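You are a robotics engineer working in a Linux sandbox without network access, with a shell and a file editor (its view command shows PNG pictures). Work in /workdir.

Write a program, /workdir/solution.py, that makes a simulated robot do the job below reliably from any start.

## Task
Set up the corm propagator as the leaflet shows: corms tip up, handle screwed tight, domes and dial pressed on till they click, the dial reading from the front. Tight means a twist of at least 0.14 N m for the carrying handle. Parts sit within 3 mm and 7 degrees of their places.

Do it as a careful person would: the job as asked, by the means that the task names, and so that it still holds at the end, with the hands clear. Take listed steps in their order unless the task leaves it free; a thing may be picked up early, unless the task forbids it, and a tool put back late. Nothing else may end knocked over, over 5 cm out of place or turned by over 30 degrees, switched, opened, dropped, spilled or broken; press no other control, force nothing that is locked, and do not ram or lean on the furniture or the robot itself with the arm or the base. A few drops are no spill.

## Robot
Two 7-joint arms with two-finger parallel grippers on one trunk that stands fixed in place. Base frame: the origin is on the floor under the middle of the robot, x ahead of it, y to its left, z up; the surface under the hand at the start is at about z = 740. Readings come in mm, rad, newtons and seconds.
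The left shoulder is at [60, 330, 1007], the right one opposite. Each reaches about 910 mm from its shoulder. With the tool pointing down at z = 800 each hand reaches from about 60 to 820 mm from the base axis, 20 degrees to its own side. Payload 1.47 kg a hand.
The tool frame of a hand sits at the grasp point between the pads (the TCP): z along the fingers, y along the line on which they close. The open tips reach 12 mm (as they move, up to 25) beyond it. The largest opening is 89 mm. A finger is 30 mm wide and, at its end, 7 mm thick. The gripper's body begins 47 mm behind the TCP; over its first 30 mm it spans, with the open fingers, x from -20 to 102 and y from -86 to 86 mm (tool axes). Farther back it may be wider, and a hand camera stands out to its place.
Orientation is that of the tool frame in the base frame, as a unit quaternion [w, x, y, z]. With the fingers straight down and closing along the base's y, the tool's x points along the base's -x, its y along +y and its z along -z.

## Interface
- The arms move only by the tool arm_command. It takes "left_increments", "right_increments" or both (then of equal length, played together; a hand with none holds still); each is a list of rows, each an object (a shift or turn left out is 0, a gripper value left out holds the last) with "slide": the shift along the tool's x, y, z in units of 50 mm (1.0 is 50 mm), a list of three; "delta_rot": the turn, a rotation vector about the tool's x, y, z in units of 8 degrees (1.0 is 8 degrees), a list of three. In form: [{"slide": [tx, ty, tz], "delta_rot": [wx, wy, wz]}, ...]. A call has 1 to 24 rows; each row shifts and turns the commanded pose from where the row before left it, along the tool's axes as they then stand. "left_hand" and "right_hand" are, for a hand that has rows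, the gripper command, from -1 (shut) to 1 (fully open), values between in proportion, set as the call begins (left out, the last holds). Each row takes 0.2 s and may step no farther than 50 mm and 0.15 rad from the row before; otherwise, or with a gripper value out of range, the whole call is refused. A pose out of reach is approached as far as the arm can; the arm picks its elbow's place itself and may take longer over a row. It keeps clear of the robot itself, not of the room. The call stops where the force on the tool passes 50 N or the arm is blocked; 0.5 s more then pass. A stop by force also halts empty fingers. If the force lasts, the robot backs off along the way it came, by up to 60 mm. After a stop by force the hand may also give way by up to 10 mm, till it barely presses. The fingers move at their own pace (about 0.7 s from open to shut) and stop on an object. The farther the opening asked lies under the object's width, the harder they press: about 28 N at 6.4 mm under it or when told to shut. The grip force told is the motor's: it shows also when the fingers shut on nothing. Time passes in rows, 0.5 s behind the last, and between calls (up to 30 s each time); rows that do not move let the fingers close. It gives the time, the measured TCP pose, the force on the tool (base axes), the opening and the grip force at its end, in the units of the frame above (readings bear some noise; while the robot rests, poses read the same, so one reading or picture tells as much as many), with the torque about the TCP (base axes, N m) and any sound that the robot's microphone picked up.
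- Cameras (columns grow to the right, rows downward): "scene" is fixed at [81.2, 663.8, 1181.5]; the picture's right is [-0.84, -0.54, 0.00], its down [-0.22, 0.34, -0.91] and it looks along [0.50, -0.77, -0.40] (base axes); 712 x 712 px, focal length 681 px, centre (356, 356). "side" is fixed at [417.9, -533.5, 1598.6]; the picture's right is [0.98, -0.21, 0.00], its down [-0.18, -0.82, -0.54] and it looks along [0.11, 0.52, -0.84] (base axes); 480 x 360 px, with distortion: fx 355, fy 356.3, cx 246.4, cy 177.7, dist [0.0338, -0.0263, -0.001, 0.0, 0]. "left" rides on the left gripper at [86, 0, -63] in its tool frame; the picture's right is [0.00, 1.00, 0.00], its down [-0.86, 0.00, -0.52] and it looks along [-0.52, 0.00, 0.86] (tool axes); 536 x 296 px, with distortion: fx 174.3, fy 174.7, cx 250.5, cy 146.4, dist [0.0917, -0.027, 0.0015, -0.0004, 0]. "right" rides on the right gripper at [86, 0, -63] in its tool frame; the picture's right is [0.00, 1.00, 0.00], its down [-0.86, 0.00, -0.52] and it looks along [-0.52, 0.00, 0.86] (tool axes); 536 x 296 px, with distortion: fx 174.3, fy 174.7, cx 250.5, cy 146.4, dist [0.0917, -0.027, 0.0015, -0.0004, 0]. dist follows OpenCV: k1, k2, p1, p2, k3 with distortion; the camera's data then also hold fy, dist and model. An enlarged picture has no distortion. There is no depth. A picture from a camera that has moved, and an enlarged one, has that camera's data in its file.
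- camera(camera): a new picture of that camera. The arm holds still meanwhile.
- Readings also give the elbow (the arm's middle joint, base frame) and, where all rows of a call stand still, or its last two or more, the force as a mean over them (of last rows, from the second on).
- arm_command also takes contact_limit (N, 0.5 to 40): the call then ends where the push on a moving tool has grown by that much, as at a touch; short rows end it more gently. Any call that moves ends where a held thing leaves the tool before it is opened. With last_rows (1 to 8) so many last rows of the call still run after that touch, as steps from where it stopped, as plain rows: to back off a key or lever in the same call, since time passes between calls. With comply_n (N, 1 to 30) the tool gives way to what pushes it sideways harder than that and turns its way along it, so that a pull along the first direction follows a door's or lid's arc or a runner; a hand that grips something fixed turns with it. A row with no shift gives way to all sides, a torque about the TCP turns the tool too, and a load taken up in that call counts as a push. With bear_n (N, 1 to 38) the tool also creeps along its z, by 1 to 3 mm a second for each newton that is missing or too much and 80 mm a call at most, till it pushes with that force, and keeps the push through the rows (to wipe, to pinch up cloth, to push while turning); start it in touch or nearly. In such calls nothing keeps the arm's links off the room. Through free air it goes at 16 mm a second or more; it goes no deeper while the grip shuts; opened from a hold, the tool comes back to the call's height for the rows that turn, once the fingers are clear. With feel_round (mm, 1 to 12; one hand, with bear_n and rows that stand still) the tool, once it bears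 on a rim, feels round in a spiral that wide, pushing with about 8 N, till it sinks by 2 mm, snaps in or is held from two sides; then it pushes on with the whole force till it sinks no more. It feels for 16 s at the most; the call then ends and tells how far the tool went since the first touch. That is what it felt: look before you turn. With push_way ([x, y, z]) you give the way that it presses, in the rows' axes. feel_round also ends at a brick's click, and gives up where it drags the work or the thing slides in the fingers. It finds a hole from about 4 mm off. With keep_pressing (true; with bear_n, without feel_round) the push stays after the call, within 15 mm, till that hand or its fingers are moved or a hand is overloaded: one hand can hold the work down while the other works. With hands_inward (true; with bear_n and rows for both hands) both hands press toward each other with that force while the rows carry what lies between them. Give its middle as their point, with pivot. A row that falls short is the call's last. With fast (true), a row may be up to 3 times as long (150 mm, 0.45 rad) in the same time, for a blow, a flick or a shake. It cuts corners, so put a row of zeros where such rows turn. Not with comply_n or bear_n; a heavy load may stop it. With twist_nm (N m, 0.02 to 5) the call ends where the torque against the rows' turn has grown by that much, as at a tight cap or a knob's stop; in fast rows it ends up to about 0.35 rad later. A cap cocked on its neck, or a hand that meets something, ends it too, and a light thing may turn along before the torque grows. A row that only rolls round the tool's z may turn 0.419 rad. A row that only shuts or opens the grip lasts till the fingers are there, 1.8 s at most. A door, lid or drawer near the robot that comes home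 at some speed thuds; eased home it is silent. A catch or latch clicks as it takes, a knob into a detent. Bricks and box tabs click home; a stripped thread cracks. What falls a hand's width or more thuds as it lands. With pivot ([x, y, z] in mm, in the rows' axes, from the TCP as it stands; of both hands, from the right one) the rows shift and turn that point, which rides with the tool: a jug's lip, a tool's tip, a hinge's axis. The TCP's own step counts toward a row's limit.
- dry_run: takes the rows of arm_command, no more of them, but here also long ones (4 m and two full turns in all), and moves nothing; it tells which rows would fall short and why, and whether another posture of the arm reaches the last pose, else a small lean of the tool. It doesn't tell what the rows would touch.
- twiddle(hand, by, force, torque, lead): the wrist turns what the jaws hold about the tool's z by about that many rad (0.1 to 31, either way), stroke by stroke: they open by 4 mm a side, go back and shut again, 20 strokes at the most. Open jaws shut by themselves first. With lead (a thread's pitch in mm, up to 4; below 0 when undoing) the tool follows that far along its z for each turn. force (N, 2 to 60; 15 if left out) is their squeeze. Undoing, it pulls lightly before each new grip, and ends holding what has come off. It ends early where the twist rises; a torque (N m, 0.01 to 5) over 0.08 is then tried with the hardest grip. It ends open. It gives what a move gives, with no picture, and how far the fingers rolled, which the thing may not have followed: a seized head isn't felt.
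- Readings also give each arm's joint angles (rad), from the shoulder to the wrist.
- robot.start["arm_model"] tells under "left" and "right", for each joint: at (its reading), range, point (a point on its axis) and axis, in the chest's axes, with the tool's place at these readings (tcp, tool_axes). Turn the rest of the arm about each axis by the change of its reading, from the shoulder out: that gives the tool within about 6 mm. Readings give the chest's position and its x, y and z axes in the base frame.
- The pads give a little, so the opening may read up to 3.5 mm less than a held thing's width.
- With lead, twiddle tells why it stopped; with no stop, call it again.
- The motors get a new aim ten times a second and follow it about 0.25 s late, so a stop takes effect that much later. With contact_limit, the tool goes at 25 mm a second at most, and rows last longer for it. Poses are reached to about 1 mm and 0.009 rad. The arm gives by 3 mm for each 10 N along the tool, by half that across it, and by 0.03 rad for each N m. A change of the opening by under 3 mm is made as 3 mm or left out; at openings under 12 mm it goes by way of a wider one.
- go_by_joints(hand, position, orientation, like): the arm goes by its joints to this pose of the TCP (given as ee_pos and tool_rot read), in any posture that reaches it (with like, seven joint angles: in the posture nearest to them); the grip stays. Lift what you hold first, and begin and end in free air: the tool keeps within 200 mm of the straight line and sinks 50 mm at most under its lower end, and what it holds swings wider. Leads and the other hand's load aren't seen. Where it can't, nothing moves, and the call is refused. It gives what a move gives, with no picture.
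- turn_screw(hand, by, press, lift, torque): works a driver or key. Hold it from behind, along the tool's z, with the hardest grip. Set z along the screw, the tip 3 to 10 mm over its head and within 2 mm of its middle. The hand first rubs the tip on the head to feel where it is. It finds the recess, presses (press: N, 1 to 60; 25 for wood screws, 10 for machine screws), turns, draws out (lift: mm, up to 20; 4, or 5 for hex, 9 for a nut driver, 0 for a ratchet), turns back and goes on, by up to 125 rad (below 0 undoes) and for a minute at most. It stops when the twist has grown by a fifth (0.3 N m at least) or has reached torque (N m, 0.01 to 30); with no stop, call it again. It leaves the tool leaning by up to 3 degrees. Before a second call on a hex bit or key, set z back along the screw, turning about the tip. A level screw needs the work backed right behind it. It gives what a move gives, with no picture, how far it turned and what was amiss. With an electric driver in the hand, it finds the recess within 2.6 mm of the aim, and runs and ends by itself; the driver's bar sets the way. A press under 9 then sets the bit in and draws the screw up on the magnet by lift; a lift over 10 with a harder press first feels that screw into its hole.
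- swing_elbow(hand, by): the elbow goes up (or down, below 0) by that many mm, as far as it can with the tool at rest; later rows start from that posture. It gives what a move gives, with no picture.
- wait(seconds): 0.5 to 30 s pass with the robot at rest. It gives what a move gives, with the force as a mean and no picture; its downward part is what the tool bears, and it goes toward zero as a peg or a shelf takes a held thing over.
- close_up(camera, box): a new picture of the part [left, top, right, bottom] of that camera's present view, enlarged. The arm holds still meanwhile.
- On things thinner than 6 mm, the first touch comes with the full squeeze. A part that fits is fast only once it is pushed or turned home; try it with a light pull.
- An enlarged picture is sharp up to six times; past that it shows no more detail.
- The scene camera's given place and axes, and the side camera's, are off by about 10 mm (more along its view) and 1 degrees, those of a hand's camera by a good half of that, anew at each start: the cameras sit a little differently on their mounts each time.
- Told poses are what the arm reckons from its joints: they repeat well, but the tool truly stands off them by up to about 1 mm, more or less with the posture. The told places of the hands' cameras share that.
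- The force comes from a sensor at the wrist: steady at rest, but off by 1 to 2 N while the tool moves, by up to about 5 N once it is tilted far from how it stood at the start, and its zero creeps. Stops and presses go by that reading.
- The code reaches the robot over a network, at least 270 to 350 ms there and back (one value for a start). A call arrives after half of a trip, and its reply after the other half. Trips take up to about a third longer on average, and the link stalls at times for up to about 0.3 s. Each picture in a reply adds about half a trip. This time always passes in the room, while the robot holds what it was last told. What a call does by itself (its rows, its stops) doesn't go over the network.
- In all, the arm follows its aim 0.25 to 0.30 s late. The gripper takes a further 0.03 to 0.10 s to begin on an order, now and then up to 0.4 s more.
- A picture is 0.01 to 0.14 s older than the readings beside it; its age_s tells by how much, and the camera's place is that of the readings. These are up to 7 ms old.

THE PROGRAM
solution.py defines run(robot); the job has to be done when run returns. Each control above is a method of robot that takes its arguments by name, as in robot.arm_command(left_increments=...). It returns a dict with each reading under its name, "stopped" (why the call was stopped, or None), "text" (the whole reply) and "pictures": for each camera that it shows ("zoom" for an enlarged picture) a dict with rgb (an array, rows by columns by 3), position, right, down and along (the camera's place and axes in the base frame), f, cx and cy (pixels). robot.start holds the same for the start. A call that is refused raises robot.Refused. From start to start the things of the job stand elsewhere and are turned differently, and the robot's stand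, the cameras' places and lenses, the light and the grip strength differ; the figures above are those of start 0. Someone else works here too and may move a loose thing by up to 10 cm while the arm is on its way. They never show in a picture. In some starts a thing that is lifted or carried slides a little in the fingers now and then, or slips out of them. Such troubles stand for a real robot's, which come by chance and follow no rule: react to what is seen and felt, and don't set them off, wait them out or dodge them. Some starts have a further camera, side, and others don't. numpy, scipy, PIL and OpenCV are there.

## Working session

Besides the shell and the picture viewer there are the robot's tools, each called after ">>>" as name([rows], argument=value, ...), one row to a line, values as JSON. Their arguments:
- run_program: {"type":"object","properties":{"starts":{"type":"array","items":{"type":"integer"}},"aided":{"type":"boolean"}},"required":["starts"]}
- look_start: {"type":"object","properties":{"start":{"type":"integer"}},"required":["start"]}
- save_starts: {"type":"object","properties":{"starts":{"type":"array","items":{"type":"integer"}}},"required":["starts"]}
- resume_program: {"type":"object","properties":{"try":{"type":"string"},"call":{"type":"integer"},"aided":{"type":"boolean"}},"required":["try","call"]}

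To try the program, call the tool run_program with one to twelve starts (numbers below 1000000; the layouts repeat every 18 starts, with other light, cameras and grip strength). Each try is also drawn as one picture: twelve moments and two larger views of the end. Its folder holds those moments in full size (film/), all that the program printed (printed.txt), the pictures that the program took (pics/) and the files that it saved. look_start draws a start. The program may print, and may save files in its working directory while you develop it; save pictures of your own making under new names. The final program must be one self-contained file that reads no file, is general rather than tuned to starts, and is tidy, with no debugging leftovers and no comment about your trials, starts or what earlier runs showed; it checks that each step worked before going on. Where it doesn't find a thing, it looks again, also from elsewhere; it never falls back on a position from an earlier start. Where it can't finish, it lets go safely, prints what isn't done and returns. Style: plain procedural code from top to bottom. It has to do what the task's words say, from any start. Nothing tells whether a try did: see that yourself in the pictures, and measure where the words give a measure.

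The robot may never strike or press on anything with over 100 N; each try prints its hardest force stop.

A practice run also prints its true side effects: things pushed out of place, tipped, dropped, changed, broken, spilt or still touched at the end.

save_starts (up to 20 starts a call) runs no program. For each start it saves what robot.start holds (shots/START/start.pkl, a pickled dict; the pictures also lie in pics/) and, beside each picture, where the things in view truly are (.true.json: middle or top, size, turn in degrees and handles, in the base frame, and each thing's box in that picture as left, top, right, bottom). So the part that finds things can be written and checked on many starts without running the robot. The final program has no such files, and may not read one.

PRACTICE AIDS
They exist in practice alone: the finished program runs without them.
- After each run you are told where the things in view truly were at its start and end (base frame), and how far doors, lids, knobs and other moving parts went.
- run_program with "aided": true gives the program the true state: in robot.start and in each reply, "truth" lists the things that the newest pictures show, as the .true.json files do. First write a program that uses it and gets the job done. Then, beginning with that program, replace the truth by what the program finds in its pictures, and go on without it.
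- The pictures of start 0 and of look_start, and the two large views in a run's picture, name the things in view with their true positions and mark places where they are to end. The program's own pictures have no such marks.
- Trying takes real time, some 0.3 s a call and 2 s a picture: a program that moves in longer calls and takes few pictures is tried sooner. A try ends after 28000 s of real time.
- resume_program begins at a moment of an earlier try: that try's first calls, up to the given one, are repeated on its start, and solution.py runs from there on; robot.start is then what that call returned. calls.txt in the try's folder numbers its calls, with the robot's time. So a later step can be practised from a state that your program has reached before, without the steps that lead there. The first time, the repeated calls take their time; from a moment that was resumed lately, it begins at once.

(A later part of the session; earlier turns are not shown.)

```bash
cd /workdir && sed -n 420,860p solution.py
```

```text
    light = np.maximum(red, np.maximum(green, blue))
    light /= np.median(light)
    around = cv2.medianBlur(np.clip(100 * light, 1, 255).astype(np.uint8), 2 * round(view["f"] / 10) + 1)
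    detail = np.abs(np.log(light / cv2.GaussianBlur(light, (0, 0), view["f"] / 120)))
    tint = np.stack([np.log(red / green), np.log(green / blue)], -1)
    colours = {"green": ramp(green / np.maximum(red, blue), 0.96, 1.12),
               "pale": ramp(np.linalg.norm(tint, axis=-1), 0.32, 0.2) * ramp(light, 0.7, 0.95),
               "glassy": ramp(tint[..., 0], -0.03, -0.07) * ramp(tint[..., 1], 0.05, 0) * ramp(light, 0.65, 0.85),
               "dark": ramp(light, 0.75, 0.5),
               "black": ramp(light, 0.8, 0.6) * ramp(100 * light / around, 0.9, 0.7),
               "lettered": ramp(cv2.GaussianBlur(detail, (0, 0), view["f"] / 120), 0.04, 0.1),
               "wood": ramp(tint[..., 1], 0.08, 0.17) * ramp(tint[..., 0], -0.06, 0.03),
               "gold": ndimage.maximum_filter(ramp(tint[..., 1], 0.35, 0.55), round(view["f"] / 16)),
               "brown": ramp(np.linalg.norm(tint - (0.15, 0.1), axis=-1), 0.14, 0.07),
               "purple": ramp(tint[..., 1], -0.15, -0.28)}
    return np.array(edges), colours


def sample(image, uv, layer=None):
    height, width = image.shape[-2:]
    u, v = np.rint(uv[..., 0]).astype(int), np.rint(uv[..., 1]).astype(int)
    inside = (u >= 0) & (v >= 0) & (u < width) & (v < height)
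    u, v = u * inside, v * inside
    return (image[v, u] if layer is None else image[layer, v, u]) * inside


def edge_score(view, edges, P, directions):
    """How well each set of edge samples lies on edges of the picture."""
    uv = project(view, P)
    way = project(view, P + directions) - uv
    layer = np.rint(np.arctan2(-way[..., 0], way[..., 1]) * 8 / np.pi).astype(int) % 8
    return sample(edges, uv, layer).mean(1)


def search(view, name, middle, half, step, turns, count):
    """The best few places for a thing on a grid round 'middle', going by its edges and colours."""
    kind = name.split()[-1]
    edges, colours = evidence(view, max(1.0, 0.6 * step * view["f"] / np.linalg.norm(view["p"] - middle)))
    xs, ys = (np.arange(-h, h + 1, step) for h in half)
    grid = middle + np.stack(np.broadcast_arrays(xs[:, None], ys[None], 0.0), -1).reshape(-1, 3)
    facing = np.zeros(len(grid))
    if kind in PROFILES:
        facing = np.angle(((grid - view["p"]) @ (1, 1j, 0)) / ((middle - view["p"]) @ (1, 1j, 0)))
    spin = Rot.from_rotvec(facing[:, None] * UP).as_matrix().transpose(0, 2, 1)
    scores = []
    for R in turns:
        thing = {"kind": kind, "p": middle, "R": R, "rough": True}
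        E = visible_edges(dict(view, hands=[]), thing, [], clip=False)
        E = E[::max(1, len(E) // 70)]
        score = edge_score(view, edges, grid[:, None] + (E[:, :3] - middle) @ spin, E[:, 3:6] @ spin)
        for colour, wanted, P in MARKS[name]:
            share = sample(colours[colour], project(view, grid[:, None] + np.dot(P, R.T) @ spin)).mean(1)
            score *= 0.2 + 0.8 * (share if wanted else 1 - share)
        scores.append(score)
    best, which = np.max(scores, 0), np.argmax(scores, 0)
    found = []
    for _ in range(count):
        i = best.argmax()
        found.append({"name": name, "kind": kind, "p": grid[i], "R": turns[which[i]], "score": best[i]})
        best = best * (np.linalg.norm(grid - grid[i], axis=1) > 20)
    return found


def read_dial(view, dial):
    """The dial, turned as its red needle shows, unless an earlier look showed the needle more clearly.
    The needle stands 46.5 degrees to the right of the face's top."""
    angles = np.arange(0, 360, 2.0)
    spokes = np.array([[turn(a) @ (r, 0, 17.4) for r in np.arange(3, 10.5, 0.5)] for a in angles])
    uv = project(view, to_world(dial, spokes))
    red, green, blue = (sample(view["rgb"][..., k], uv) / view["white"][k] + 1 for k in range(3))
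    redness = np.log(2 * red / (green + blue)).mean(1)
    redness = np.maximum(redness - (np.median(redness) + redness.max()) / 2, 0)
    if redness.max() < dial.get("needle", 0):
        return dial
    needle = np.degrees(np.angle(redness @ np.exp(1j * np.radians(angles))))
    return dict(dial, R=dial["R"] @ turn(needle - 43.5), needle=redness.max())


def table_edge(view, tray):
    """The x of the table's front edge: the first clear change of colour before the tray."""
    front = to_world(tray, [(-TRAY[0], -TRAY[1], 0), (-TRAY[0], TRAY[1], 0)])[:, 0].min()
    xs = front - np.arange(10, 80.0)
    strip = np.stack(np.broadcast_arrays(xs[:, None], tray["p"][1] + np.arange(-100, 100, 4), TABLE), -1)
    uv = project(view, strip)
    colour = np.log(np.median([sample(view["rgb"][..., k], uv) for k in range(3)], 2) + 5.0)
    tint = ndimage.gaussian_filter1d(colour - colour.mean(0), 2, order=1)
    change = np.linalg.norm(tint, axis=0) * in_picture(view, uv).all(1)
    return xs[change.argmax()] if change.max() > 0.012 else front - 20


# ---------------------------------------------------------------- finding a part that lies anyhow
RANDOM = np.random.default_rng(0)


def height(kind):
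    return max(column[2] for column in COLUMNS[kind])


def middle_of(part):
    return to_world(part, height(part["kind"]) / 2 * UP)


def silhouettes(kind):
    """Sixty edge samples round a part's middle, as they show from each 15 degrees between its top and its foot."""
    part, table = {"kind": kind, "p": -height(kind) / 2 * UP, "R": np.eye(3)}, []
    for angle in np.radians(np.arange(7.5, 180, 15)):
        eye = (0, 300, 0) if kind == "label" else (300 * np.sin(angle), 0, 300 * np.cos(angle))
        E = visible_edges({"p": np.array(eye), "hands": []}, part, [], clip=False)
        table.append(E[np.linspace(0, len(E) - 1, 60).astype(int), :6])
    return np.array(table)


def likeness(view, clues, name, table, middles, turns):
    """How much the picture looks like the part in each of these poses."""
    kind, (edges, colours) = name.split()[-1], clues
    eye = unit(np.einsum("ni,nij->nj", view["p"] - middles, turns))
    if kind != "label":
        turns = turns @ Rot.from_rotvec(np.arctan2(eye[:, 1], eye[:, 0])[:, None] * UP).as_matrix()
    E, back = table[(np.degrees(np.arccos(eye[:, 2])) / 15.01).astype(int)], turns.transpose(0, 2, 1)
    score = edge_score(view, edges, middles[:, None] + E[..., :3] @ back, E[..., 3:] @ back)
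    for colour, wanted, P in STRAY_MARKS[name]:
        share = sample(colours[colour], project(view, middles[:, None] + (P - height(kind) / 2 * UP) @ back)).mean(1)
        score *= 0.2 + 0.8 * (share if wanted else 1 - share)
    if kind == "dial":  # of its two ends, only the face is pale
        end = np.sign(eye[:, 2, None, None]) * disc(height(kind) / 2, 8)
        pale = sample(colours["pale"], project(view, middles[:, None] + end @ back)).mean(1)
        score *= 1 - 0.7 * ramp(np.abs(eye[:, 2]), 0.1, 0.4) * np.abs(pale - (eye[:, 2] > 0))
    return score * (0.3 + 0.7 * ramp(np.abs(eye[:, 1]), 0.1, 0.4) if kind == "label" else 1)


def shaken(middles, turns, shift, degrees):
    """The poses, each moved and turned a little at random."""
    jolt = Rot.from_rotvec(RANDOM.normal(size=middles.shape) * degrees, degrees=True).as_matrix()
    return middles + RANDOM.normal(size=middles.shape) * shift, jolt @ turns


def skin(part, rings=40, count=24):
    """Points all over a part."""
    if part["kind"] == "label":
        return to_world(part, outline(part, None)[::24 // count, :3])
    heights, radii = np.array(PROFILES[part["kind"]], float).T
    levels = np.linspace(0.5, heights[-1] - 0.5, rings)
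    return to_world(part, np.vstack([disc(z, np.interp(z, heights, radii), count) for z in levels]))


def landings(kind, spot, reach, things):
    """Many poses in which a part may have come to rest within reach of a spot, upright or toppled."""
    ticks = np.arange(-reach, reach, 2.0)
    floor = np.stack(np.broadcast_arrays(spot[0] + ticks, spot[1] + ticks[:, None], TABLE + 60), -1)
    for _ in range(8):
        floor[..., 2] -= np.maximum(room(floor, things), 0)
    body = skin({"kind": kind, "p": -height(kind) / 2 * UP, "R": np.eye(3)}, 6, 6)
    ground, floor = ndimage.maximum_filter(floor[..., 2], 2), floor.reshape(-1, 3)

    def resting(middles, turns):
        P = body @ turns.transpose(0, 2, 1)
        under = sample(ground, (middles[:, None, :2] + P[..., :2] - floor[0, :2]) / 2)
        return np.c_[middles[:, :2], (np.maximum(under, TABLE) - P[..., 2]).max(1)]

    poses = [(floor + height(kind) / 2 * UP, Rot.from_rotvec(RANDOM.uniform(0, 7, (len(floor), 1)) * UP).as_matrix())]
    for _ in range(8 if kind in ("label", "handle") else 4):
        turns = Rot.from_quat(RANDOM.normal(size=(len(floor), 4))).as_matrix()
        middles = resting(floor, turns)
        for degrees in (40, 30, 25, 20, 15, 12, 10, 8, 6, 5):
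            tried = shaken(middles, turns, 0, degrees)[1]
            lower = resting(middles, tried)
            better = lower[:, 2] < middles[:, 2]
            middles[better], turns[better] = lower[better], tried[better]
        poses.append((middles, turns))
    return [np.concatenate(values) for values in zip(*poses)]


def room(P, things):
    """How far each point is from the table and from these things."""
    return np.min([P[..., 2] - TABLE] + [distance(thing, P) for thing in things], 0)


def unexplained(view, slack, things):
    """The picture's evidence, with busy patterns and the edges that known things account for dimmed."""
    edges, colours = evidence(view, slack)
    edges = np.maximum(edges - cv2.GaussianBlur(edges.mean(0), (0, 0), 6 + 2 * slack), 0) * 1.2
    known = np.zeros(edges.shape, np.float32)
    for middle, half in hand_boxes(OPEN)[5:]:
        corners = to_world(view["hands"][0], middle + (half + 1) * (2 * np.indices((2, 2, 2)).reshape(3, -1).T - 1))
        for layer in [*edges, *colours.values()]:
            cv2.fillConvexPoly(layer, cv2.convexHull(np.rint(project(view, corners)).astype(np.int32)), 0)
    for E in view.setdefault("known", [visible_edges(view, dict(thing, rough=True), []) for thing in things]):
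        for P, way in zip(E[:, :3], E[:, 3:6]):
            a, b = project(view, [P - 2 * way, P + 2 * way])
            layer = round(np.arctan2(a[0] - b[0], b[1] - a[1]) * 8 / np.pi) % 8
            cv2.line(known[layer], np.rint(a).astype(int), np.rint(b).astype(int), 0.6, int(2 * slack + 2))
    return edges * (1 - np.maximum(known, np.maximum(np.roll(known, 1, 0), np.roll(known, -1, 0)))), colours


def credit(part):
    return part["match"] ** 2 * part["score"]


def spot_stray(views, name, middles, turns, things, slacks):
    """Narrows many guesses at a part's pose down to the few that the pictures bear out, best first."""
    kind = name.split()[-1]
    table, solid = silhouettes(kind), [thing for thing in things if thing["kind"] != "hand"]
    for slack in slacks:
        scores = []
        for view in views:
            clues = unexplained(view, max(1.0, slack * view["f"] / np.linalg.norm(view["p"] - middles.mean(0))), things)
            scores.append(np.concatenate([likeness(view, clues, name, table, middles[i:i + 5000], turns[i:i + 5000])
                                          for i in range(0, len(middles), 5000)]))
        score = np.sort(scores, 0)[-2:].prod(0) ** 0.5 * (0.5 + np.min(scores, 0))
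        score *= 1 - 0.5 * ramp(middles[:, 0] - STATE["leaflet"], -10, 20)  # the leaflet has pictures of the parts
        order = np.argsort(-score)[:4000]
        body = np.r_[table[5, ::5, :3], table[5, ::5, :3] * (-1, -1, 1), [(0, 0, 0)]]
        sunk = -room(middles[order, None] + body @ turns[order].transpose(0, 2, 1), solid).min(1)
        score[order] *= ramp(sunk, slack + 4, slack)
        order = order[np.argsort(-score[order])]
        cells = np.round(np.c_[middles[order] / 20, turns[order, :, 2]])
        best = order[np.sort(np.unique(cells, axis=0, return_index=True)[1])][:int(12 + 20 * slack)]
        scored = zip(middles[best], turns[best], score[best])
        middles, turns = shaken(np.repeat(middles[best], 250, 0), np.repeat(turns[best], 250, 0), 0.7 * slack, 3 * slack)
    found, spread = [], (3, 3, 3, 8, 8, 8 * (kind == "label"))
    for middle, R, score in scored:
        if len(found) < 6 and sum(np.linalg.norm(middle_of(other) - middle) < 20 for other in found) < 3:
            part = {"name": name, "kind": kind, "p": middle - R @ UP * height(kind) / 2, "R": R, "score": score}
            found.append(fit(part, views, spread, (2.5, 1.5, 1, 0.8), things, R, middle))
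    return sorted(found, key=credit, reverse=True)


# ---------------------------------------------------------------- arms
def orient(yaw, tilt):
    """Tool pointing down, its camera side turned away from 'yaw', its fingers leant toward it by 'tilt'."""
    return Rot.from_euler("ZY", [yaw, -tilt], degrees=True).as_matrix() @ np.diag([-1.0, 1.0, -1.0])


def shoulder(hand):
    return np.array([60.0, 330.0 * SIDE[hand], 1007.0])


def heading(hand, p):
    return np.degrees(np.arctan2(p[1] - shoulder(hand)[1], p[0] - shoulder(hand)[0]))


def wrist_yaw(hand, p, yaw):
    """The same yaw, give or take whole turns, as the wrist would reach it at p."""
    middle = heading(hand, p) + 180 * SIDE[hand]
    return middle + wrap(yaw - middle)


def stretch(hand, p, R):
    """How far upper arm and forearm have to span for this pose; they can span 648 mm."""
    way = shoulder(hand) - p + 269 * R[:, 2]
    along = way @ R[:, 2]
    return np.hypot(along, np.linalg.norm(way - along * R[:, 2]) - 76)


def within_reach(hand, p, R, span=635):
    p = np.array(p, float)
    for _ in range(200):
        if stretch(hand, p, R) > span:
            p[:2] += 2 * unit((shoulder(hand) - p)[:2])
    return p


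def note(reply):
    for hand, arm in ARMS.items():
        w, x, y, z = reply[hand + "_tool_rot"]
        arm.update(p=np.array(reply[hand + "_ee_pos"], float), R=Rot.from_quat([x, y, z, w]).as_matrix(),
                   gap=reply[hand + "_finger_gap"], force=np.array(reply[hand + "_ft_force"], float),
                   joints=reply[hand + "_joint angles"])
    STATE["reply"] = reply
    return reply


def take_aim_from_reading(hand):
    arm = ARMS[hand]
    yaw = np.degrees(np.arctan2(-arm["R"][0, 1], arm["R"][1, 1]))
    rough = heading(hand, arm["p"]) + SIDE[hand] * (np.degrees(arm["joints"][6]) + 180)
    rough = arm.get("yaw", rough) if abs(wrap(yaw - arm.get("yaw", yaw))) < 5 else rough
    z = turn(-yaw) @ arm["R"][:, 2]
    arm.update(aim=arm["p"].copy(), aim_R=arm["R"].copy(), yaw=rough + wrap(yaw - rough),
               tilt=np.degrees(np.arctan2(z[0], -z[2])))


def lost(hand):
    """Whether a part that was held has left the fingers."""
    return "held" in ARMS[hand] and ARMS[hand]["gap"] < 1.5


def follow(hand, poses, gap=None, step=45.0, **options):
    """Leads the hand in straight lines through poses (x, y, z, yaw, tilt)."""
    arm = ARMS[hand]
    way = [np.r_[arm["aim"], arm["yaw"], arm["tilt"]]]
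    for pose in poses:
        change = pose - way[-1]
        count = np.ceil(max(1, np.linalg.norm(change[:3]) / step, np.linalg.norm(change[3:]) / 7.5))
        way += list(np.linspace(way[-1], pose, int(count) + 1)[1:])
    rows, p, R = [], arm["aim"], arm["aim_R"]
    for pose in way[1:]:
        rotation = Rot.from_matrix(R.T @ orient(*pose[3:])).as_rotvec(degrees=True)
        rows.append({"slide": ((pose[:3] - p) @ R / 50).tolist(), "delta_rot": (rotation / 8).tolist()})
        p, R = pose[:3], orient(*pose[3:])
    rows += [{}, {}]
    if gap is not None:
        options[hand + "_hand"] = float(np.clip(2 * gap / OPEN - 1, -1, 1))
    for first in range(0, len(rows), 24):
        reply = note(STATE["robot"].arm_command(**{hand + "_increments": rows[first:first + 24]}, **options))
        if reply["stopped"] or "out of reach" in reply["text"] or lost(hand):
            take_aim_from_reading(hand)
            return reply
    arm.update(aim=p, aim_R=R, yaw=way[-1][3], tilt=way[-1][4])
    if "bear_n" in options:
        take_aim_from_reading(hand)
    return reply


def move(hand, p=None, yaw=None, tilt=None, gap=None, **options):
    """Goes straight to a pose; what is left out stays as it is."""
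    arm = ARMS[hand]
    pose = np.r_[arm["aim"] if p is None else p, arm["yaw"] if yaw is None else yaw, arm["tilt"] if tilt is None else tilt]
    return follow(hand, [pose], gap, **options)


def swing(hand, p, yaw, tilt):
    """Goes by the joints to a pose high over the table and ends with the elbow up, if the arm can."""
    side, ahead = SIDE[hand], heading(hand, p)
    like = [np.radians(-side * ahead), 0, 0, 1.9, 0, 1.3, np.radians(side * (yaw - ahead) - 180)]
    x, y, z, w = Rot.from_matrix(orient(yaw, tilt)).as_quat()
    try:
        note(STATE["robot"].go_by_joints(hand=hand, position=p.tolist(), orientation=[w, x, y, z], like=like))
    except STATE["robot"].Refused:
        return
    ARMS[hand].pop("yaw")
    take_aim_from_reading(hand)


def settle(hand, p, point=(0, 0, 0), **options):
    """Brings a point of the tool to p, and trims the aim till the readings show it there."""
    arm = ARMS[hand]
    for attempt in range(5):
        miss = p - to_world(arm, point)
        if attempt and np.linalg.norm(miss * (1, 1, 0.5)) < 0.3 + 0.1 * attempt:
            break
        aim = p - arm["aim_R"] @ point
        if attempt:
            arm["aim"] = aim - miss * (1.0 if attempt == 1 else 0.7)
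        if move(hand, aim, **options)["stopped"]:
            return False
    return True


def tool(hand):
    return {"kind": "hand", "p": ARMS[hand]["p"], "R": ARMS[hand]["R"], "gap": ARMS[hand]["gap"]}


def hand_view(hand, view):
    """A view from a hand's camera, set where the calibration says the camera really sits."""
    arm = ARMS[hand]
    return dict(view, p=to_world(arm, arm["mount"]["p"]), R=arm["R"] @ arm["mount"]["R"],
                hands=[tool(hand)], white=arm["white"])


def ball(p, size):
    return p + size / 2 * unit(np.indices((3, 3, 3)).reshape(3, -1).T - 1.0)


def look(hand, P):
    """An enlarged picture that takes in these points."""
    lens = hand_view(hand, ARMS[hand]["lens"])
    frame = np.array(lens["rgb"].shape[1::-1])
    uv = np.clip(project(lens, P), 0, frame)
    half = frame * np.clip((np.ptp(uv, axis=0) / frame).max(), 1 / 6, 0.98) / 2
    middle = np.clip((uv.min(0) + uv.max(0)) / 2, half, frame - half)
    reply = STATE["robot"].close_up(camera=hand, box=np.r_[middle - half, middle + half].tolist())
    return hand_view(hand, make_view(reply["pictures"]["zoom"]))


def begin(robot):
    STATE["robot"] = robot
    note(robot.start)
    for hand, arm in ARMS.items():
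        take_aim_from_reading(hand)
        lens = make_view(robot.start["pictures"][hand])
        arm.update(lens=lens, white=np.ones(3), mount={"p": to_local(arm, lens["p"]), "R": arm["R"].T @ lens["R"]})


# ---------------------------------------------------------------- keeping clear
# The hand camera's line of sight to the grip while the hand hovers, in the tool frame.
SIGHT = np.linspace((86, 0, -88), (35, 0, -15), 10)


def seated():
    return [placed(STATE["base"], part) for part in STATE["seated"]]


def is_seated(kind, spot):
    return any(part["kind"] == kind and np.allclose(part["p"][:2], spot[:2]) for part in STATE["seated"])


def loose():
    return sum(STATE["loose"].values(), [])


def carried(hand):
    return placed(ARMS[hand], ARMS[hand]["held"])


def columns(but=None):
    """All that stands on the table as upright cylinders (x, y, top, radius), except at one spot.
    The first one is for the leaflet behind the trays."""
    found = [(STATE["leaflet"] + 9000, 0, 1100, 9000)]
    for thing in list(STATE["trays"].values()) + STATE["stands"] + loose() + ([STATE["base"]] + seated() if STATE["base"] else []):
        found += [tuple(to_world(thing, c[:3])) + (c[3],) for c in COLUMNS[thing["kind"]]]
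    found = np.array(found)
    return found if but is None else found[np.linalg.norm(found[:, :2] - but[:2], axis=1) > 17]


def hand_points(gap, held=None):
    """Points all over the gripper and what it holds, in the tool frame."""
    points = []
    for middle, half in hand_boxes(gap):
        ticks = [np.linspace(-h, h, int(h / 5) + 2) for h in half[:2]] + [[half[2], max(-half[2], half[2] - 20)]]
        points.append(middle + np.stack(np.meshgrid(*ticks), -1).reshape(-1, 3))
    for x, y, top, radius in COLUMNS[held["kind"]] if held else []:
        points += [to_world(held, disc(z, radius, 12) + (x, y, 0)) for z in (0, top)]
    return np.vstack(points)


def gaps(points, p, R, things):
    """How far each point of the hand lies beside each of the columns near it, and how far over it."""
    things = things[np.linalg.norm(things[:, :2] - p[:2], axis=1) - things[:, 3] < 230]
    P = (points @ R.T + p)[:, None]
    return np.hypot(P[..., 0] - things[:, 0], P[..., 1] - things[:, 1]) - things[:, 3], P[..., 2] - things[:, 2]


def clearance(points, p, R, things):
    return np.min(np.maximum(*gaps(points, p, R, things)), initial=99)


def shaft(hand, p, yaw, tilt, z):
    """Poses straight up from p to the height z, drawn toward the shoulder where the arm falls short."""
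    heights = np.linspace(p[2], z, int(abs(z - p[2]) / 25) + 2)
    return [np.r_[within_reach(hand, np.r_[p[:2], h], orient(yaw, tilt), 641), yaw, tilt] for h in heights]
```

```bash
cd /workdir && sed -n 860,1320p solution.py
```

```text
    return [np.r_[within_reach(hand, np.r_[p[:2], h], orient(yaw, tilt), 641), yaw, tilt] for h in heights]


def rise(hand, by, **options):
    arm = ARMS[hand]
    return follow(hand, shaft(hand, arm["aim"], arm["yaw"], arm["tilt"], arm["aim"][2] + by)[1:], **options)


def route(hand, end, points):
    """Poses across to the end pose that run no higher than it takes to clear everything.
    A held part goes round high things rather than over them, and keeps off the table's edge."""
    arm, things, ways = ARMS[hand], columns(), []
    start = np.r_[arm["aim"], arm["yaw"], arm["tilt"]]
    level, length = max(start[2], end[2]), np.linalg.norm((end - start)[:2])
    for detour in range(-150, 151, 30) if arm.get("held") and length > 150 else [0]:
        share = np.linspace(0, 1, int(max((length + abs(detour)) / 20, np.abs(end - start)[3:].max() / 7)) + 2)[:, None]
        way = start + share * (end - start)
        way[:, :3] += detour * np.minimum(1, 2 - 4 * abs(share - 0.5)) * unit(np.cross(UP, (end - start)[:3]))
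        for pose in way:
            beside, over = gaps(points, pose[:3], orient(*pose[3:]), things)
            pose[2] = max(level, min(pose[2] + 12 - np.min(over[beside < 12], initial=99), HIGH))
        z = ndimage.maximum_filter1d(way[:, 2], 3)
        way[:, 2] = np.minimum(np.maximum.accumulate(z), np.maximum.accumulate(z[::-1])[::-1])
        reached = np.array([np.r_[within_reach(hand, pose[:3], orient(*pose[3:]), 641), pose[3:]] for pose in way])
        risk = way[:, 2] + 0.6 * np.maximum(STATE["edge"] + 130 - way[:, 0], 0)
        ways.append((risk.mean() + abs(detour) * (0.05 + np.abs(reached - way).max()), reached))
    return min(ways, key=lambda way: way[0])[1]


def travel(hand, p, yaw, tilt, gap=None):
    """Goes up, across and down to a pose; an empty hand goes far ways by its joints.
    Tells whether it got there, with what it held."""
    arm, p = ARMS[hand], np.array(p, float)
    yaw, held = wrist_yaw(hand, p, yaw), arm.get("held")
    if stretch(hand, p, orient(yaw, tilt)) > 643:
        return False
    if np.linalg.norm(np.r_[p - arm["aim"], yaw - arm["yaw"], tilt - arm["tilt"]]) < 8:
        return not move(hand, p, yaw, tilt, gap)["stopped"] and not lost(hand)
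    if not held and (abs(yaw - arm["yaw"]) > 60 or np.linalg.norm((p - arm["aim"])[:2]) > 200 or abs(arm["joints"][2]) > 0.8):
        high = HIGH + 130 * ("held" in ARMS[OTHER[hand]])
        if arm["aim"][2] < high - 1 and rise(hand, high - arm["aim"][2])["stopped"]:
            return False
        swing(hand, within_reach(hand, np.r_[p[:2], max(p[2], high)], orient(yaw, tilt)), yaw, tilt)
    across = route(hand, np.r_[p, yaw, tilt], hand_points(max(arm["gap"], gap or 0), held))
    up = shaft(hand, arm["aim"], arm["yaw"], arm["tilt"], across[0, 2])
    down = shaft(hand, p, yaw, tilt, across[-1, 2])[::-1]
    legs = ((up, {}), (across, {"gap": gap}), (down, {"contact_limit": 8} if held else {}))
    for poses, options in legs:
        if options.get("gap") or np.linalg.norm(poses[-1] - np.r_[arm["aim"], arm["yaw"], arm["tilt"]]) > 0.5:
            reply = follow(hand, poses[1:], step=25 if held else 45, **options)
            if reply["stopped"] or lost(hand):
                return False
    return True


def park(hand):
    p = np.array([460, 430 * SIDE[hand], 1020.0])
    if np.linalg.norm(ARMS[hand]["p"] - p) > 20:
        travel(hand, p, 45 * SIDE[hand], 0)


def use(hand):
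    """Makes room for this hand, unless the other one holds a part out to it."""
    if "held" not in ARMS[OTHER[hand]]:
        park(OTHER[hand])


def grip_point(thing, yaw, tilt):
    """Where the TCP goes to hold a thing that stands upright."""
    tips, width, _ = GRIPS[thing["kind"]]
    lean = np.sin(np.radians(tilt))
    return thing["p"] + turn(yaw) @ (20 * lean, 0, tips + 15 * abs(lean)) - tip_z(width) * orient(yaw, tilt)[:, 2]


def strain(hand, p, yaw, tilt):
    """How near a pose is to the limits of the arm and its wrist; 99 if it is beyond them."""
    span = stretch(hand, p + 45 * UP, orient(yaw, tilt))
    roll = SIDE[hand] * (wrist_yaw(hand, p, yaw) - heading(hand, p)) - 180
    if span > 640 or abs(roll) > 165:
        return 99
    return 0.25 * max(span - 605, 0) + 0.2 * max(abs(roll) - 155, 0) + 0.01 * (roll + 180)


def comfort(hand, thing, yaw, tilt, points, things):
    """How good a pose for taking or leaving a thing is; below -50 it can't be used."""
    p, R = grip_point(thing, yaw, tilt), orient(yaw, tilt)
    if strain(hand, p, yaw, tilt) == 99:
        return -99
    space = clearance(points, p, R, things)
    blind = 0.4 * np.clip(12 - clearance(SIGHT, p, R, things), 0, 20)
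    return min(space, 14) - strain(hand, p, yaw, tilt) - blind - 99 * (space < 1.5)


def plan(parts, goal):
    """The hand, part, yaw, tilt and yaw at the goal that make the easiest move there."""
    kind, best = goal["kind"], (-50, None)
    points, at_goal = hand_points(GRIPS[kind][2]), columns(goal["p"])
    for hand in ARMS:
        for tilt in [0] if kind == "handle" else [0, 5, -5, 10, -10, 15, -15, 20, -20, 25, -25, 30, -30]:
            if 28 - 0.5 * abs(tilt) < best[0]:
                break
            yaws = yaw_of(goal["R"]) + np.arange(0, 360, 180 if kind == "label" else 10)
            if kind == "handle":
                yaws = np.array([heading(hand, goal["p"]) - 22])
            ends = np.array([comfort(hand, goal, yaw, tilt, points, at_goal) for yaw in yaws])
            for part in parts if ends.max() > -50 else []:
                at_part = columns(part["p"])
                own = yaw_of(part["R"]) + np.arange(0, 360, 180 if kind == "label" else 10)
                starts = np.array([comfort(hand, part, yaw, tilt, points, at_part) for yaw in own])
                turned = {"dial": 99, "label": 6}.get(kind, 0) * (1 - np.eye(len(own), len(yaws)))
                score = starts[:, None] + ends - 0.5 * abs(tilt) - turned
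                i, j = np.unravel_index(score.argmax(), score.shape)
                if score[i, j] > best[0]:
                    best = (score[i, j], (hand, part, own[i], tilt, yaws[j]))
    return best[1]


# ---------------------------------------------------------------- looking round
KIT = {"brown tray": {"cup": 4, "dark corm": 2, "pale corm": 2},
       "purple tray": {"dial": 1, "handle": 1, "dome": 4, "white label": 2, "black label": 2}}
NEAR_HAND = {"brown tray": "left", "purple tray": "right"}
LEAST_SCORE = {"cup": 0.45, "dial": 0.55, "handle": 0.4, "dome": 0.48, "corm": 0.27, "label": 0.2}
# Turn of the hand, and how far it stands back and up, for a first look and for further ones.
VIEWPOINTS = [(20, 110, 255), (50, 110, 255), (25, 60, 215), (80, 100, 290)]


def look_from(hand, target, aside, back, height, tilt=12):
    yaw = heading(hand, target) + SIDE[hand] * aside
    p = within_reach(hand, target + turn(yaw) @ (-back, 0, height), orient(yaw, tilt), 625)
    travel(hand, p, yaw, tilt, None if "held" in ARMS[hand] else OPEN)


def match_fingers(hand, picture):
    """Shifts the camera's mount till the fingers are where the picture shows them; tells if they match."""
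    arm, origin = ARMS[hand], dict(picture["hands"][0], p=np.zeros(3), R=np.eye(3))
    view, E = dict(picture, **arm["mount"]), outline(origin, None)[::2]
    shifts = 2.0 * (np.indices((17, 17, 33)).reshape(3, -1).T - (8, 8, 16)) @ view["R"].T
    score = edge_score(view, evidence(view, view["f"] / 100)[0], shifts[:, None] + E[:, :3], E[:, 3:6])
    fingers = max((fit(dict(origin, p=shift), [view], (8, 8, 8, 0, 0, 0.7), (4, 2.5, 1.5, 0.8))
                   for shift in shifts[np.argsort(-score)[:10]]), key=lambda f: f["match"])
    if fingers["match"] > 0.8:
        arm["mount"] = {"p": to_local(fingers, view["p"]), "R": fingers["R"].T @ view["R"]}
    return fingers["match"] > 0.8


def fit_base(base, view, spread, reaches):
    """Fits the base together with the parts that sit on it."""
    held = [carried(hand) for hand in ARMS if ARMS[hand].get("held")]
    base = fit(dict(base, parts=STATE["seated"]), [view], spread, reaches, held)
    return dict(base, R=turn(yaw_of(base["R"])))


def spot_base(view, middle, half):
    """The base, if the picture shows it within 'half' of 'middle'."""
    found = search(view, "base", np.r_[middle[:2], TABLE], (half, half), 6, [turn(a) for a in range(0, 360, 5)], 3)
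    fits = [fit_base(base, view, (10, 10, 3, 0, 0, 5), (7, 4, 2.5, 1.5)) for base in found]
    base = max(fits, key=lambda b: b["match"] * b["score"])
    return base if base["match"] > (0.55 if base["score"] > 0.25 else 0.75) else None


def calibrate(hand):
    """Finds out how the hand's camera sits: its place from the fingers, its lean from the level base."""
    arm, middle = ARMS[hand], np.array([640, 30, TABLE])
    for aside, _, _ in VIEWPOINTS:
        pictures = []
        for back, height in ((260, 300), (150, 290)):
            look_from(hand, middle, aside, back, height, 0)
            pictures.append(look(hand, to_world(arm, ball(0, 105))))
        fingers = dict(pictures[0], rgb=np.max([view["rgb"] for view in pictures], 0))
        if not match_fingers(hand, fingers):
            continue
        base = spot_base(look(hand, ball(middle, 500)), middle, 220)
        if not base:
            continue
        look_from(hand, base["p"], aside, 50, 190, 5)
        view = look(hand, to_world(base, rectangle((0, -15, 25), 115, 90)[:, :3]))
        for reaches in ((7, 4, 2.5, 1.5, 1), (3, 1.5, 1), (1.5, 1)):
            base = fit(base, [view], (10, 10, 10, 1, 1, 3), reaches)
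            level = Rot.align_vectors([UP], [base["R"][:, 2]])[0].as_matrix()
            arm["mount"]["R"] = arm["R"].T @ level @ view["R"]
            match_fingers(hand, fingers)
            before, view = view, hand_view(hand, view)
            base = dict(base, p=to_world(view, to_local(before, base["p"])), R=view["R"] @ before["R"].T @ base["R"])
        if base["match"] > 0.7:
            uv = project(view, to_world(base, disc(PLATE, 78, 60)))
            white = np.median([sample(view["rgb"][..., k], uv[in_picture(view, uv)]) for k in range(3)], 1)
            arm["white"] = white / white.mean()
            STATE["base"] = dict(base, R=turn(yaw_of(base["R"])))
            return
    raise RuntimeError("the base wasn't found, or the %s camera couldn't be set by it" % hand)


def find_tray(name):
    hand = NEAR_HAND[name]
    middle = np.array([STATE["base"]["p"][0] - 30, STATE["base"]["p"][1] + 290 * SIDE[hand], TABLE])
    for aside, _, _ in VIEWPOINTS:
        look_from(hand, middle, aside, 130, 310, 0)
        view = look(hand, ball(middle, 600))
        tray = search(view, name, middle, (160, 140), 6, [turn(a) for a in range(-24, 25, 4)], 1)[0]
        tray = fit(tray, [view], (10, 10, 0, 0, 0, 5), (8, 5, 3, 2))
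        if tray["score"] > 0.5 and tray["match"] > 0.6:
            STATE["trays"][name], STATE["edge"] = tray, min(STATE["edge"], table_edge(view, tray))
            STATE["leaflet"] = max(tray["p"][0] for tray in STATE["trays"].values()) + TRAY[0] + 25
            return
    raise RuntimeError("the %s wasn't found" % name)


def left_to_seat(tray_name):
    return {name: count - sum(part["name"] == name for part in STATE["seated"]) for name, count in KIT[tray_name].items()}


def survey(tray_name, viewpoint):
    """Looks over a tray and notes the loose parts that stand there."""
    hand, tray = NEAR_HAND[tray_name], STATE["trays"][tray_name]
    use(hand)
    look_from(hand, tray["p"], *viewpoint)
    half = np.add(TRAY, -10 if viewpoint == VIEWPOINTS[0] else 60)
    view = look(hand, to_world(tray, [(i * half[0], j * half[1], z) for i, j in CORNERS for z in (0, 50)]))
    wanted, guesses, found = left_to_seat(tray_name), [], []
    for name in filter(wanted.get, wanted):
        turns = [turn(a - 90) for a in ((-20, 0, 20) if "label" in name else (0,))]
        guesses += search(view, name, tray["p"] + 4 * UP, half + 5, 3, turns, wanted[name] + 3)
    for part in sorted(guesses, key=lambda guess: -guess["score"]):
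        if not wanted[part["name"]] or part["score"] < LEAST_SCORE[part["kind"]]:
            continue
        sight = part["p"] + 15 * UP + np.arange(-150, 150, 4)[:, None] * unit(part["p"] + 15 * UP - view["p"])
        part = fit(part, [view], (4, 4, 0, 0, 0, 10 * (part["kind"] == "label")), (3, 2, 1.5))
        if part["match"] > 0.4 and all(distance(other, sight).min() > 1 for other in found + seated()):
            found.append(read_dial(view, part) if part["kind"] == "dial" else part)
            wanted[part["name"]] -= 1
    for part in STATE["loose"].get(tray_name, []):
        if wanted[part["name"]] and all(np.linalg.norm(part["p"] - other["p"]) > 15 for other in found):
            found.append(dict(part, unseen=True))
    STATE["loose"][tray_name] = found


def find_base(hand):
    """Looks for the base again, round where it was last seen."""
    use(hand)
    for aside, _, _ in VIEWPOINTS:
        look_from(hand, STATE["base"]["p"], aside, 60, 260, 5)
        view = look(hand, ball(STATE["base"]["p"], 380))
        base = fit_base(STATE["base"], view, (10, 10, 0.5, 0, 0, 5), (7, 4, 2.5, 1.5))
        base = base if base["match"] > 0.62 else spot_base(view, STATE["base"]["p"], 130)
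        if base:
            STATE["base"] = base
            return
    raise RuntimeError("the base wasn't found again")


# ---------------------------------------------------------------- setting the base straight
def base_at(middle, yaw):
    """The base with the middle of its plate at that spot."""
    return {"kind": "base", "p": np.r_[middle[:2], TABLE] + turn(yaw) @ (0, 15, 0), "R": turn(yaw)}


def way_home():
    """Poses that lead the base, between the trays, to the table's edge with its front toward the robot."""
    base, trays = STATE["base"], STATE["trays"].values()
    edge = max(STATE["edge"], 350)
    ys = np.arange(*sorted(tray["p"][1] for tray in trays), 2)

    def space(P):
        return min(distance(tray, P).min() for tray in trays)

    plate = rectangle((0, -15, 2), 120, 97.5, step=15)[:, :3]
    x = max(edge + 106, min(edge + 175, 560))
    spare = np.array([space(to_world(base_at((x, y), -90), plate)) for y in ys])
    home = (x, min(ys[spare >= min(spare.max(), 14)], key=abs), -90)
    yaw = -90 + wrap(yaw_of(base["R"]) + 90)
    stops = [np.r_[to_world(base, (0, -15, 0))[:2], yaw], home]
    if abs(yaw + 90) > 12:
        spot = max(((x, y) for x in edge + np.arange(130, 200, 10) for y in ys), key=lambda q: space(np.r_[q, TABLE + 8]))
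        stops[1:1] = [spot + (yaw,), spot + (-90,)]
    way = [stops[0]]
    for a, b in zip(np.array(stops), np.array(stops[1:])):
        way += list(np.linspace(a, b, int(np.linalg.norm((b - a) * (1, 1, 2)) / 12) + 2)[1:])
    return np.array(way)


def slot_grip(pose, slot, flip, tilt):
    """TCP and yaw for holding the base by a label slot; pose is the plate's middle and its yaw."""
    yaw = pose[2] + flip
    return grip_point({"kind": "slot", "p": to_world(base_at(pose, pose[2]), slot)}, yaw, tilt), yaw


def drag_base(way):
    """Slides the base along the way, as far as one grip on an empty label slot will do."""
    options, points = [], hand_points(GRIPS["slot"][2])
    empty = [slot for slot in SLOTS if not is_seated("label", slot)]
    for hand, slot, flip, tilt in product(ARMS, empty, (0, 180), (0, 15, -15)):
        grips = [slot_grip(pose, slot, flip, tilt) for pose in way]
        whole = wrist_yaw(hand, *grips[0]) - grips[0][1]
        spans = [stretch(hand, p + 40 * UP, orient(yaw, tilt)) for p, yaw in grips]
        rolls = [abs(yaw + whole - heading(hand, p) - 180 * SIDE[hand]) for p, yaw in grips]
        count = int(np.argmax(np.r_[(np.array(spans) > 635) | (np.array(rolls) > 162), True]))
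        things = columns(to_world(STATE["base"], slot))
        if count > 1 and clearance(points, grips[0][0], orient(grips[0][1], tilt), things) > 4:
            options.append((count - max(spans[:count]) / 1000 - abs(tilt) / 20, count, hand, slot, flip, tilt))
    if not options:
        raise RuntimeError("the base is out of reach")
    _, count, hand, slot, flip, tilt = max(options, key=lambda option: option[0])
    arm = ARMS[hand]
    use(hand)
    p, yaw = slot_grip(way[0], slot, flip, tilt)
    travel(hand, p + 45 * UP, yaw, tilt, GRIPS["slot"][2])
    if see_base(hand, to_world(STATE["base"], slot)):
        start = np.r_[to_world(STATE["base"], (0, -15, 0))[:2], way[0, 2] + wrap(yaw_of(STATE["base"]["R"]) - way[0, 2])]
        p, yaw = slot_grip(start, slot, flip, tilt)
        whole = wrist_yaw(hand, p, yaw) - yaw
        move(hand, p + 25 * UP, yaw + whole)
        if not move(hand, p, step=4, contact_limit=6)["stopped"]:
            move(hand, gap=0)
            if abs(arm["gap"] - GRIPS["slot"][1]) < 2.5:
                grips = [slot_grip(pose, slot, flip, tilt) for pose in way[1:count]]
                leads = np.clip(np.diff(way[:count, 2]), -5, 5)  # the slot twists a little in the fingers
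                follow(hand, [np.r_[p, yaw + whole + lead, tilt] for (p, yaw), lead in zip(grips, leads)])
                STATE["base"] = base_at(way[count - 1], way[count - 1, 2])
        move(hand, gap=GRIPS["slot"][2])
        rise(hand, 40)
    find_base(hand)


def set_base(leeway):
    """Slides the base home, unless it is there within that many mm and half as many degrees."""
    for _ in range(6):
        way = way_home()
        if all(np.abs(way[-1] - way[0]) < leeway * np.array([1, 1, 0.5])):
            return
        drag_base(way)
    raise RuntimeError("the base couldn't be set straight")


def see_base(hand, spot):
    """Takes a close look at the base round a spot, and tells whether it is about where it was."""
    view = look(hand, ball(spot, 160))
    base = fit_base(STATE["base"], view, (4, 4, 0.7, 0, 0, 1.5), (5, 3, 2, 1.2, 0.8))
    if base["match"] > 0.53:
        STATE["base"] = base
    return base["match"] > 0.53


# ---------------------------------------------------------------- taking and fitting a part
# How high over its seat a part's foot meets the mouth of the seat, and under what height it is surely inside.
MOUTHS = {"handle": (12, 8.5), "dial": (6, 3.5), "cup": (11, 5.5), "corm": (9, 6), "dome": (6, 3.5), "label": (16, 8)}
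CLICKING = ("dial", "dome")
# Where to try a seat, one after the other: along the pads and across them. The first tries allow for a slide
# in the fingers that the picture shows, the later ones go by the grip as it was taken.
TRIES_BY_SIGHT = [(0, 0), (0, 0), (1.2, 0), (-1.2, 0), (0, 1), (0, -1)]
TRIES_BY_GRIP = [(0, 0), (2.5, 0), (-2.5, 0), (4, 0), (-4, 0)]


def extent(part, margin):
    """Points round a part, to aim a picture by."""
    return ball(middle_of(part), max(height(part["kind"]), 45) + margin)


def holding(hand):
    return "held" in ARMS[hand] and not lost(hand)


def turn_between(part, goal):
    """The turn that a keyed part needs to stand like the goal."""
    angle = yaw_of(goal["R"]) - yaw_of(part["R"])
    return {"dial": wrap(angle), "label": wrap(2 * angle) / 2}.get(part["kind"], 0)


def see_part(hand, part, others):
    """A loose part as a close look shows it, or None if it isn't there."""
    view, flat = look(hand, extent(part, 35)), part["kind"] == "label"
    guesses = [dict(part, p=part["p"] + shift, R=part["R"] @ turn(angle))
               for shift in np.r_[disc(0, 4, 4), [(0, 0, 0)]] for angle in ((0, -18, 18) if flat else (0,))]
    for stand in (STANDS.get(part["kind"], []), []):
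        fits = [fit(dict(guess, parts=stand), [view], (3, 3, 0.1, 0, 0, 8 * flat), (4, 2.5, 1.5, 0.8), others)
                for guess in guesses]
        seen = dict(max(fits, key=lambda one: one["match"]), parts=[])
        score = search(view, part["name"], seen["p"], (0, 0), 2, [seen["R"]], 1)[0]["score"]
        if seen["match"] > 0.62 + 0.13 * flat and score > 0.6 * LEAST_SCORE[part["kind"]]:
            return read_dial(view, seen) if part["kind"] == "dial" else seen
    return None


def grasp(hand, part, p, width, spare=0):
    """Goes down to p, or till it touches within 'spare' of it, and tells whether the fingers shut on the part."""
    arm, opening = ARMS[hand], ARMS[hand]["gap"]
    settle(hand, p + 32 * UP)
    if move(hand, p, step=3 if spare else 4, contact_limit=4)["stopped"]:
        if arm["p"][2] - p[2] > 1.4 * spare:
            rise(hand, 40)
            return False
        move(hand, arm["p"] + 0.4 * UP)
    move(hand, gap=0)
    if abs(arm["gap"] - width) > min(max(2.5, width / 10), width / 2):
        move(hand, gap=opening)
        rise(hand, 40, step=10)
        return False
    arm["held"] = dict(relative(arm, part), opening=opening)
    arm["held"]["p"][1] *= abs(arm["held"]["p"][1]) > 3
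    return True


def pick(hand, part, yaw, tilt):
    """Takes up a loose part, if a close look finds it where it was seen."""
    arm, kind = ARMS[hand], part["kind"]
    others = [other for other in loose() + seated() if other is not part]
    use(hand)
    if not travel(hand, grip_point(part, yaw, tilt) + 40 * UP, yaw, tilt, GRIPS[kind][2]):
        return False
    seen = see_part(hand, part, others)
    if not seen:
        return False
    yaw = arm["yaw"] + turn_between(part, seen)
    p = grip_point(seen, yaw, tilt)
    move(hand, p + 32 * UP, yaw)
    if not grasp(hand, seen, p, GRIPS[kind][1]):
        return False
    if kind == "label":
        arm["held"]["R"] = arm["R"].T @ turn(np.degrees(np.arctan2(-arm["R"][0, 1], arm["R"][1, 1])))
    STATE["loose"] = {tray: [other for other in parts if other is not part] for tray, parts in STATE["loose"].items()}
    STATE["stands"] += [placed(seen, stand) for stand in STANDS.get(kind, [])]
    rise(hand, 30, step=8)
    return True


def let_go(hand):
    move(hand, gap=ARMS[hand].pop("held")["opening"])
    rise(hand, 40, step=10)


def upright_tilt(hand):
    """The hand's tilt at which the held part stands upright."""
    axis = ARMS[hand]["held"]["R"][:, 2]
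    return np.degrees(np.arctan2(-axis[0], -axis[2]))


def carry(hand, p, yaw, tilt):
    """Brings the held part's foot to p, and tells whether it got there."""
    return holding(hand) and travel(hand, p - orient(yaw, tilt) @ ARMS[hand]["held"]["p"], yaw, tilt)


def lower(hand, goal, height, limit):
    """Lowers the held part to that height over the goal, or till it meets something. Tells its height then."""
    arm = ARMS[hand]
    move(hand, arm["aim"] + (goal["p"][2] + height - carried(hand)["p"][2]) * UP, step=1.3, contact_limit=limit)
    return carried(hand)["p"][2] - goal["p"][2]


def lay_on_tray(hand):
    """Lowers the held part onto the clearest spot of a tray; one that hangs head down is laid on its side."""
    arm, things = ARMS[hand], columns()
    points, top = hand_points(arm["held"]["opening"], arm["held"]), -arm["held"]["R"][2, 2]
    tilt = upright_tilt(hand) if top > 0.8 else -65 * (top < -0.6)
    lowest = (points @ orient(0, tilt)[2]).min()
    poses = [(to_world(tray, (x, y, 16 - lowest)), yaw) for tray in STATE["trays"].values()
             for x in range(-90, 91, 30) for y in range(-75, 76, 30) for yaw in range(0, 360, 45)]
    merits = [min(clearance(points, p, orient(yaw, tilt), things), 25) - strain(hand, p, yaw, tilt) for p, yaw in poses]
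    p, yaw = poses[np.argmax(merits + RANDOM.uniform(0, 3, len(poses)))]
    if travel(hand, p + 10 * UP, yaw, tilt):
        move(hand, p - 25 * UP, step=2, contact_limit=3)
```

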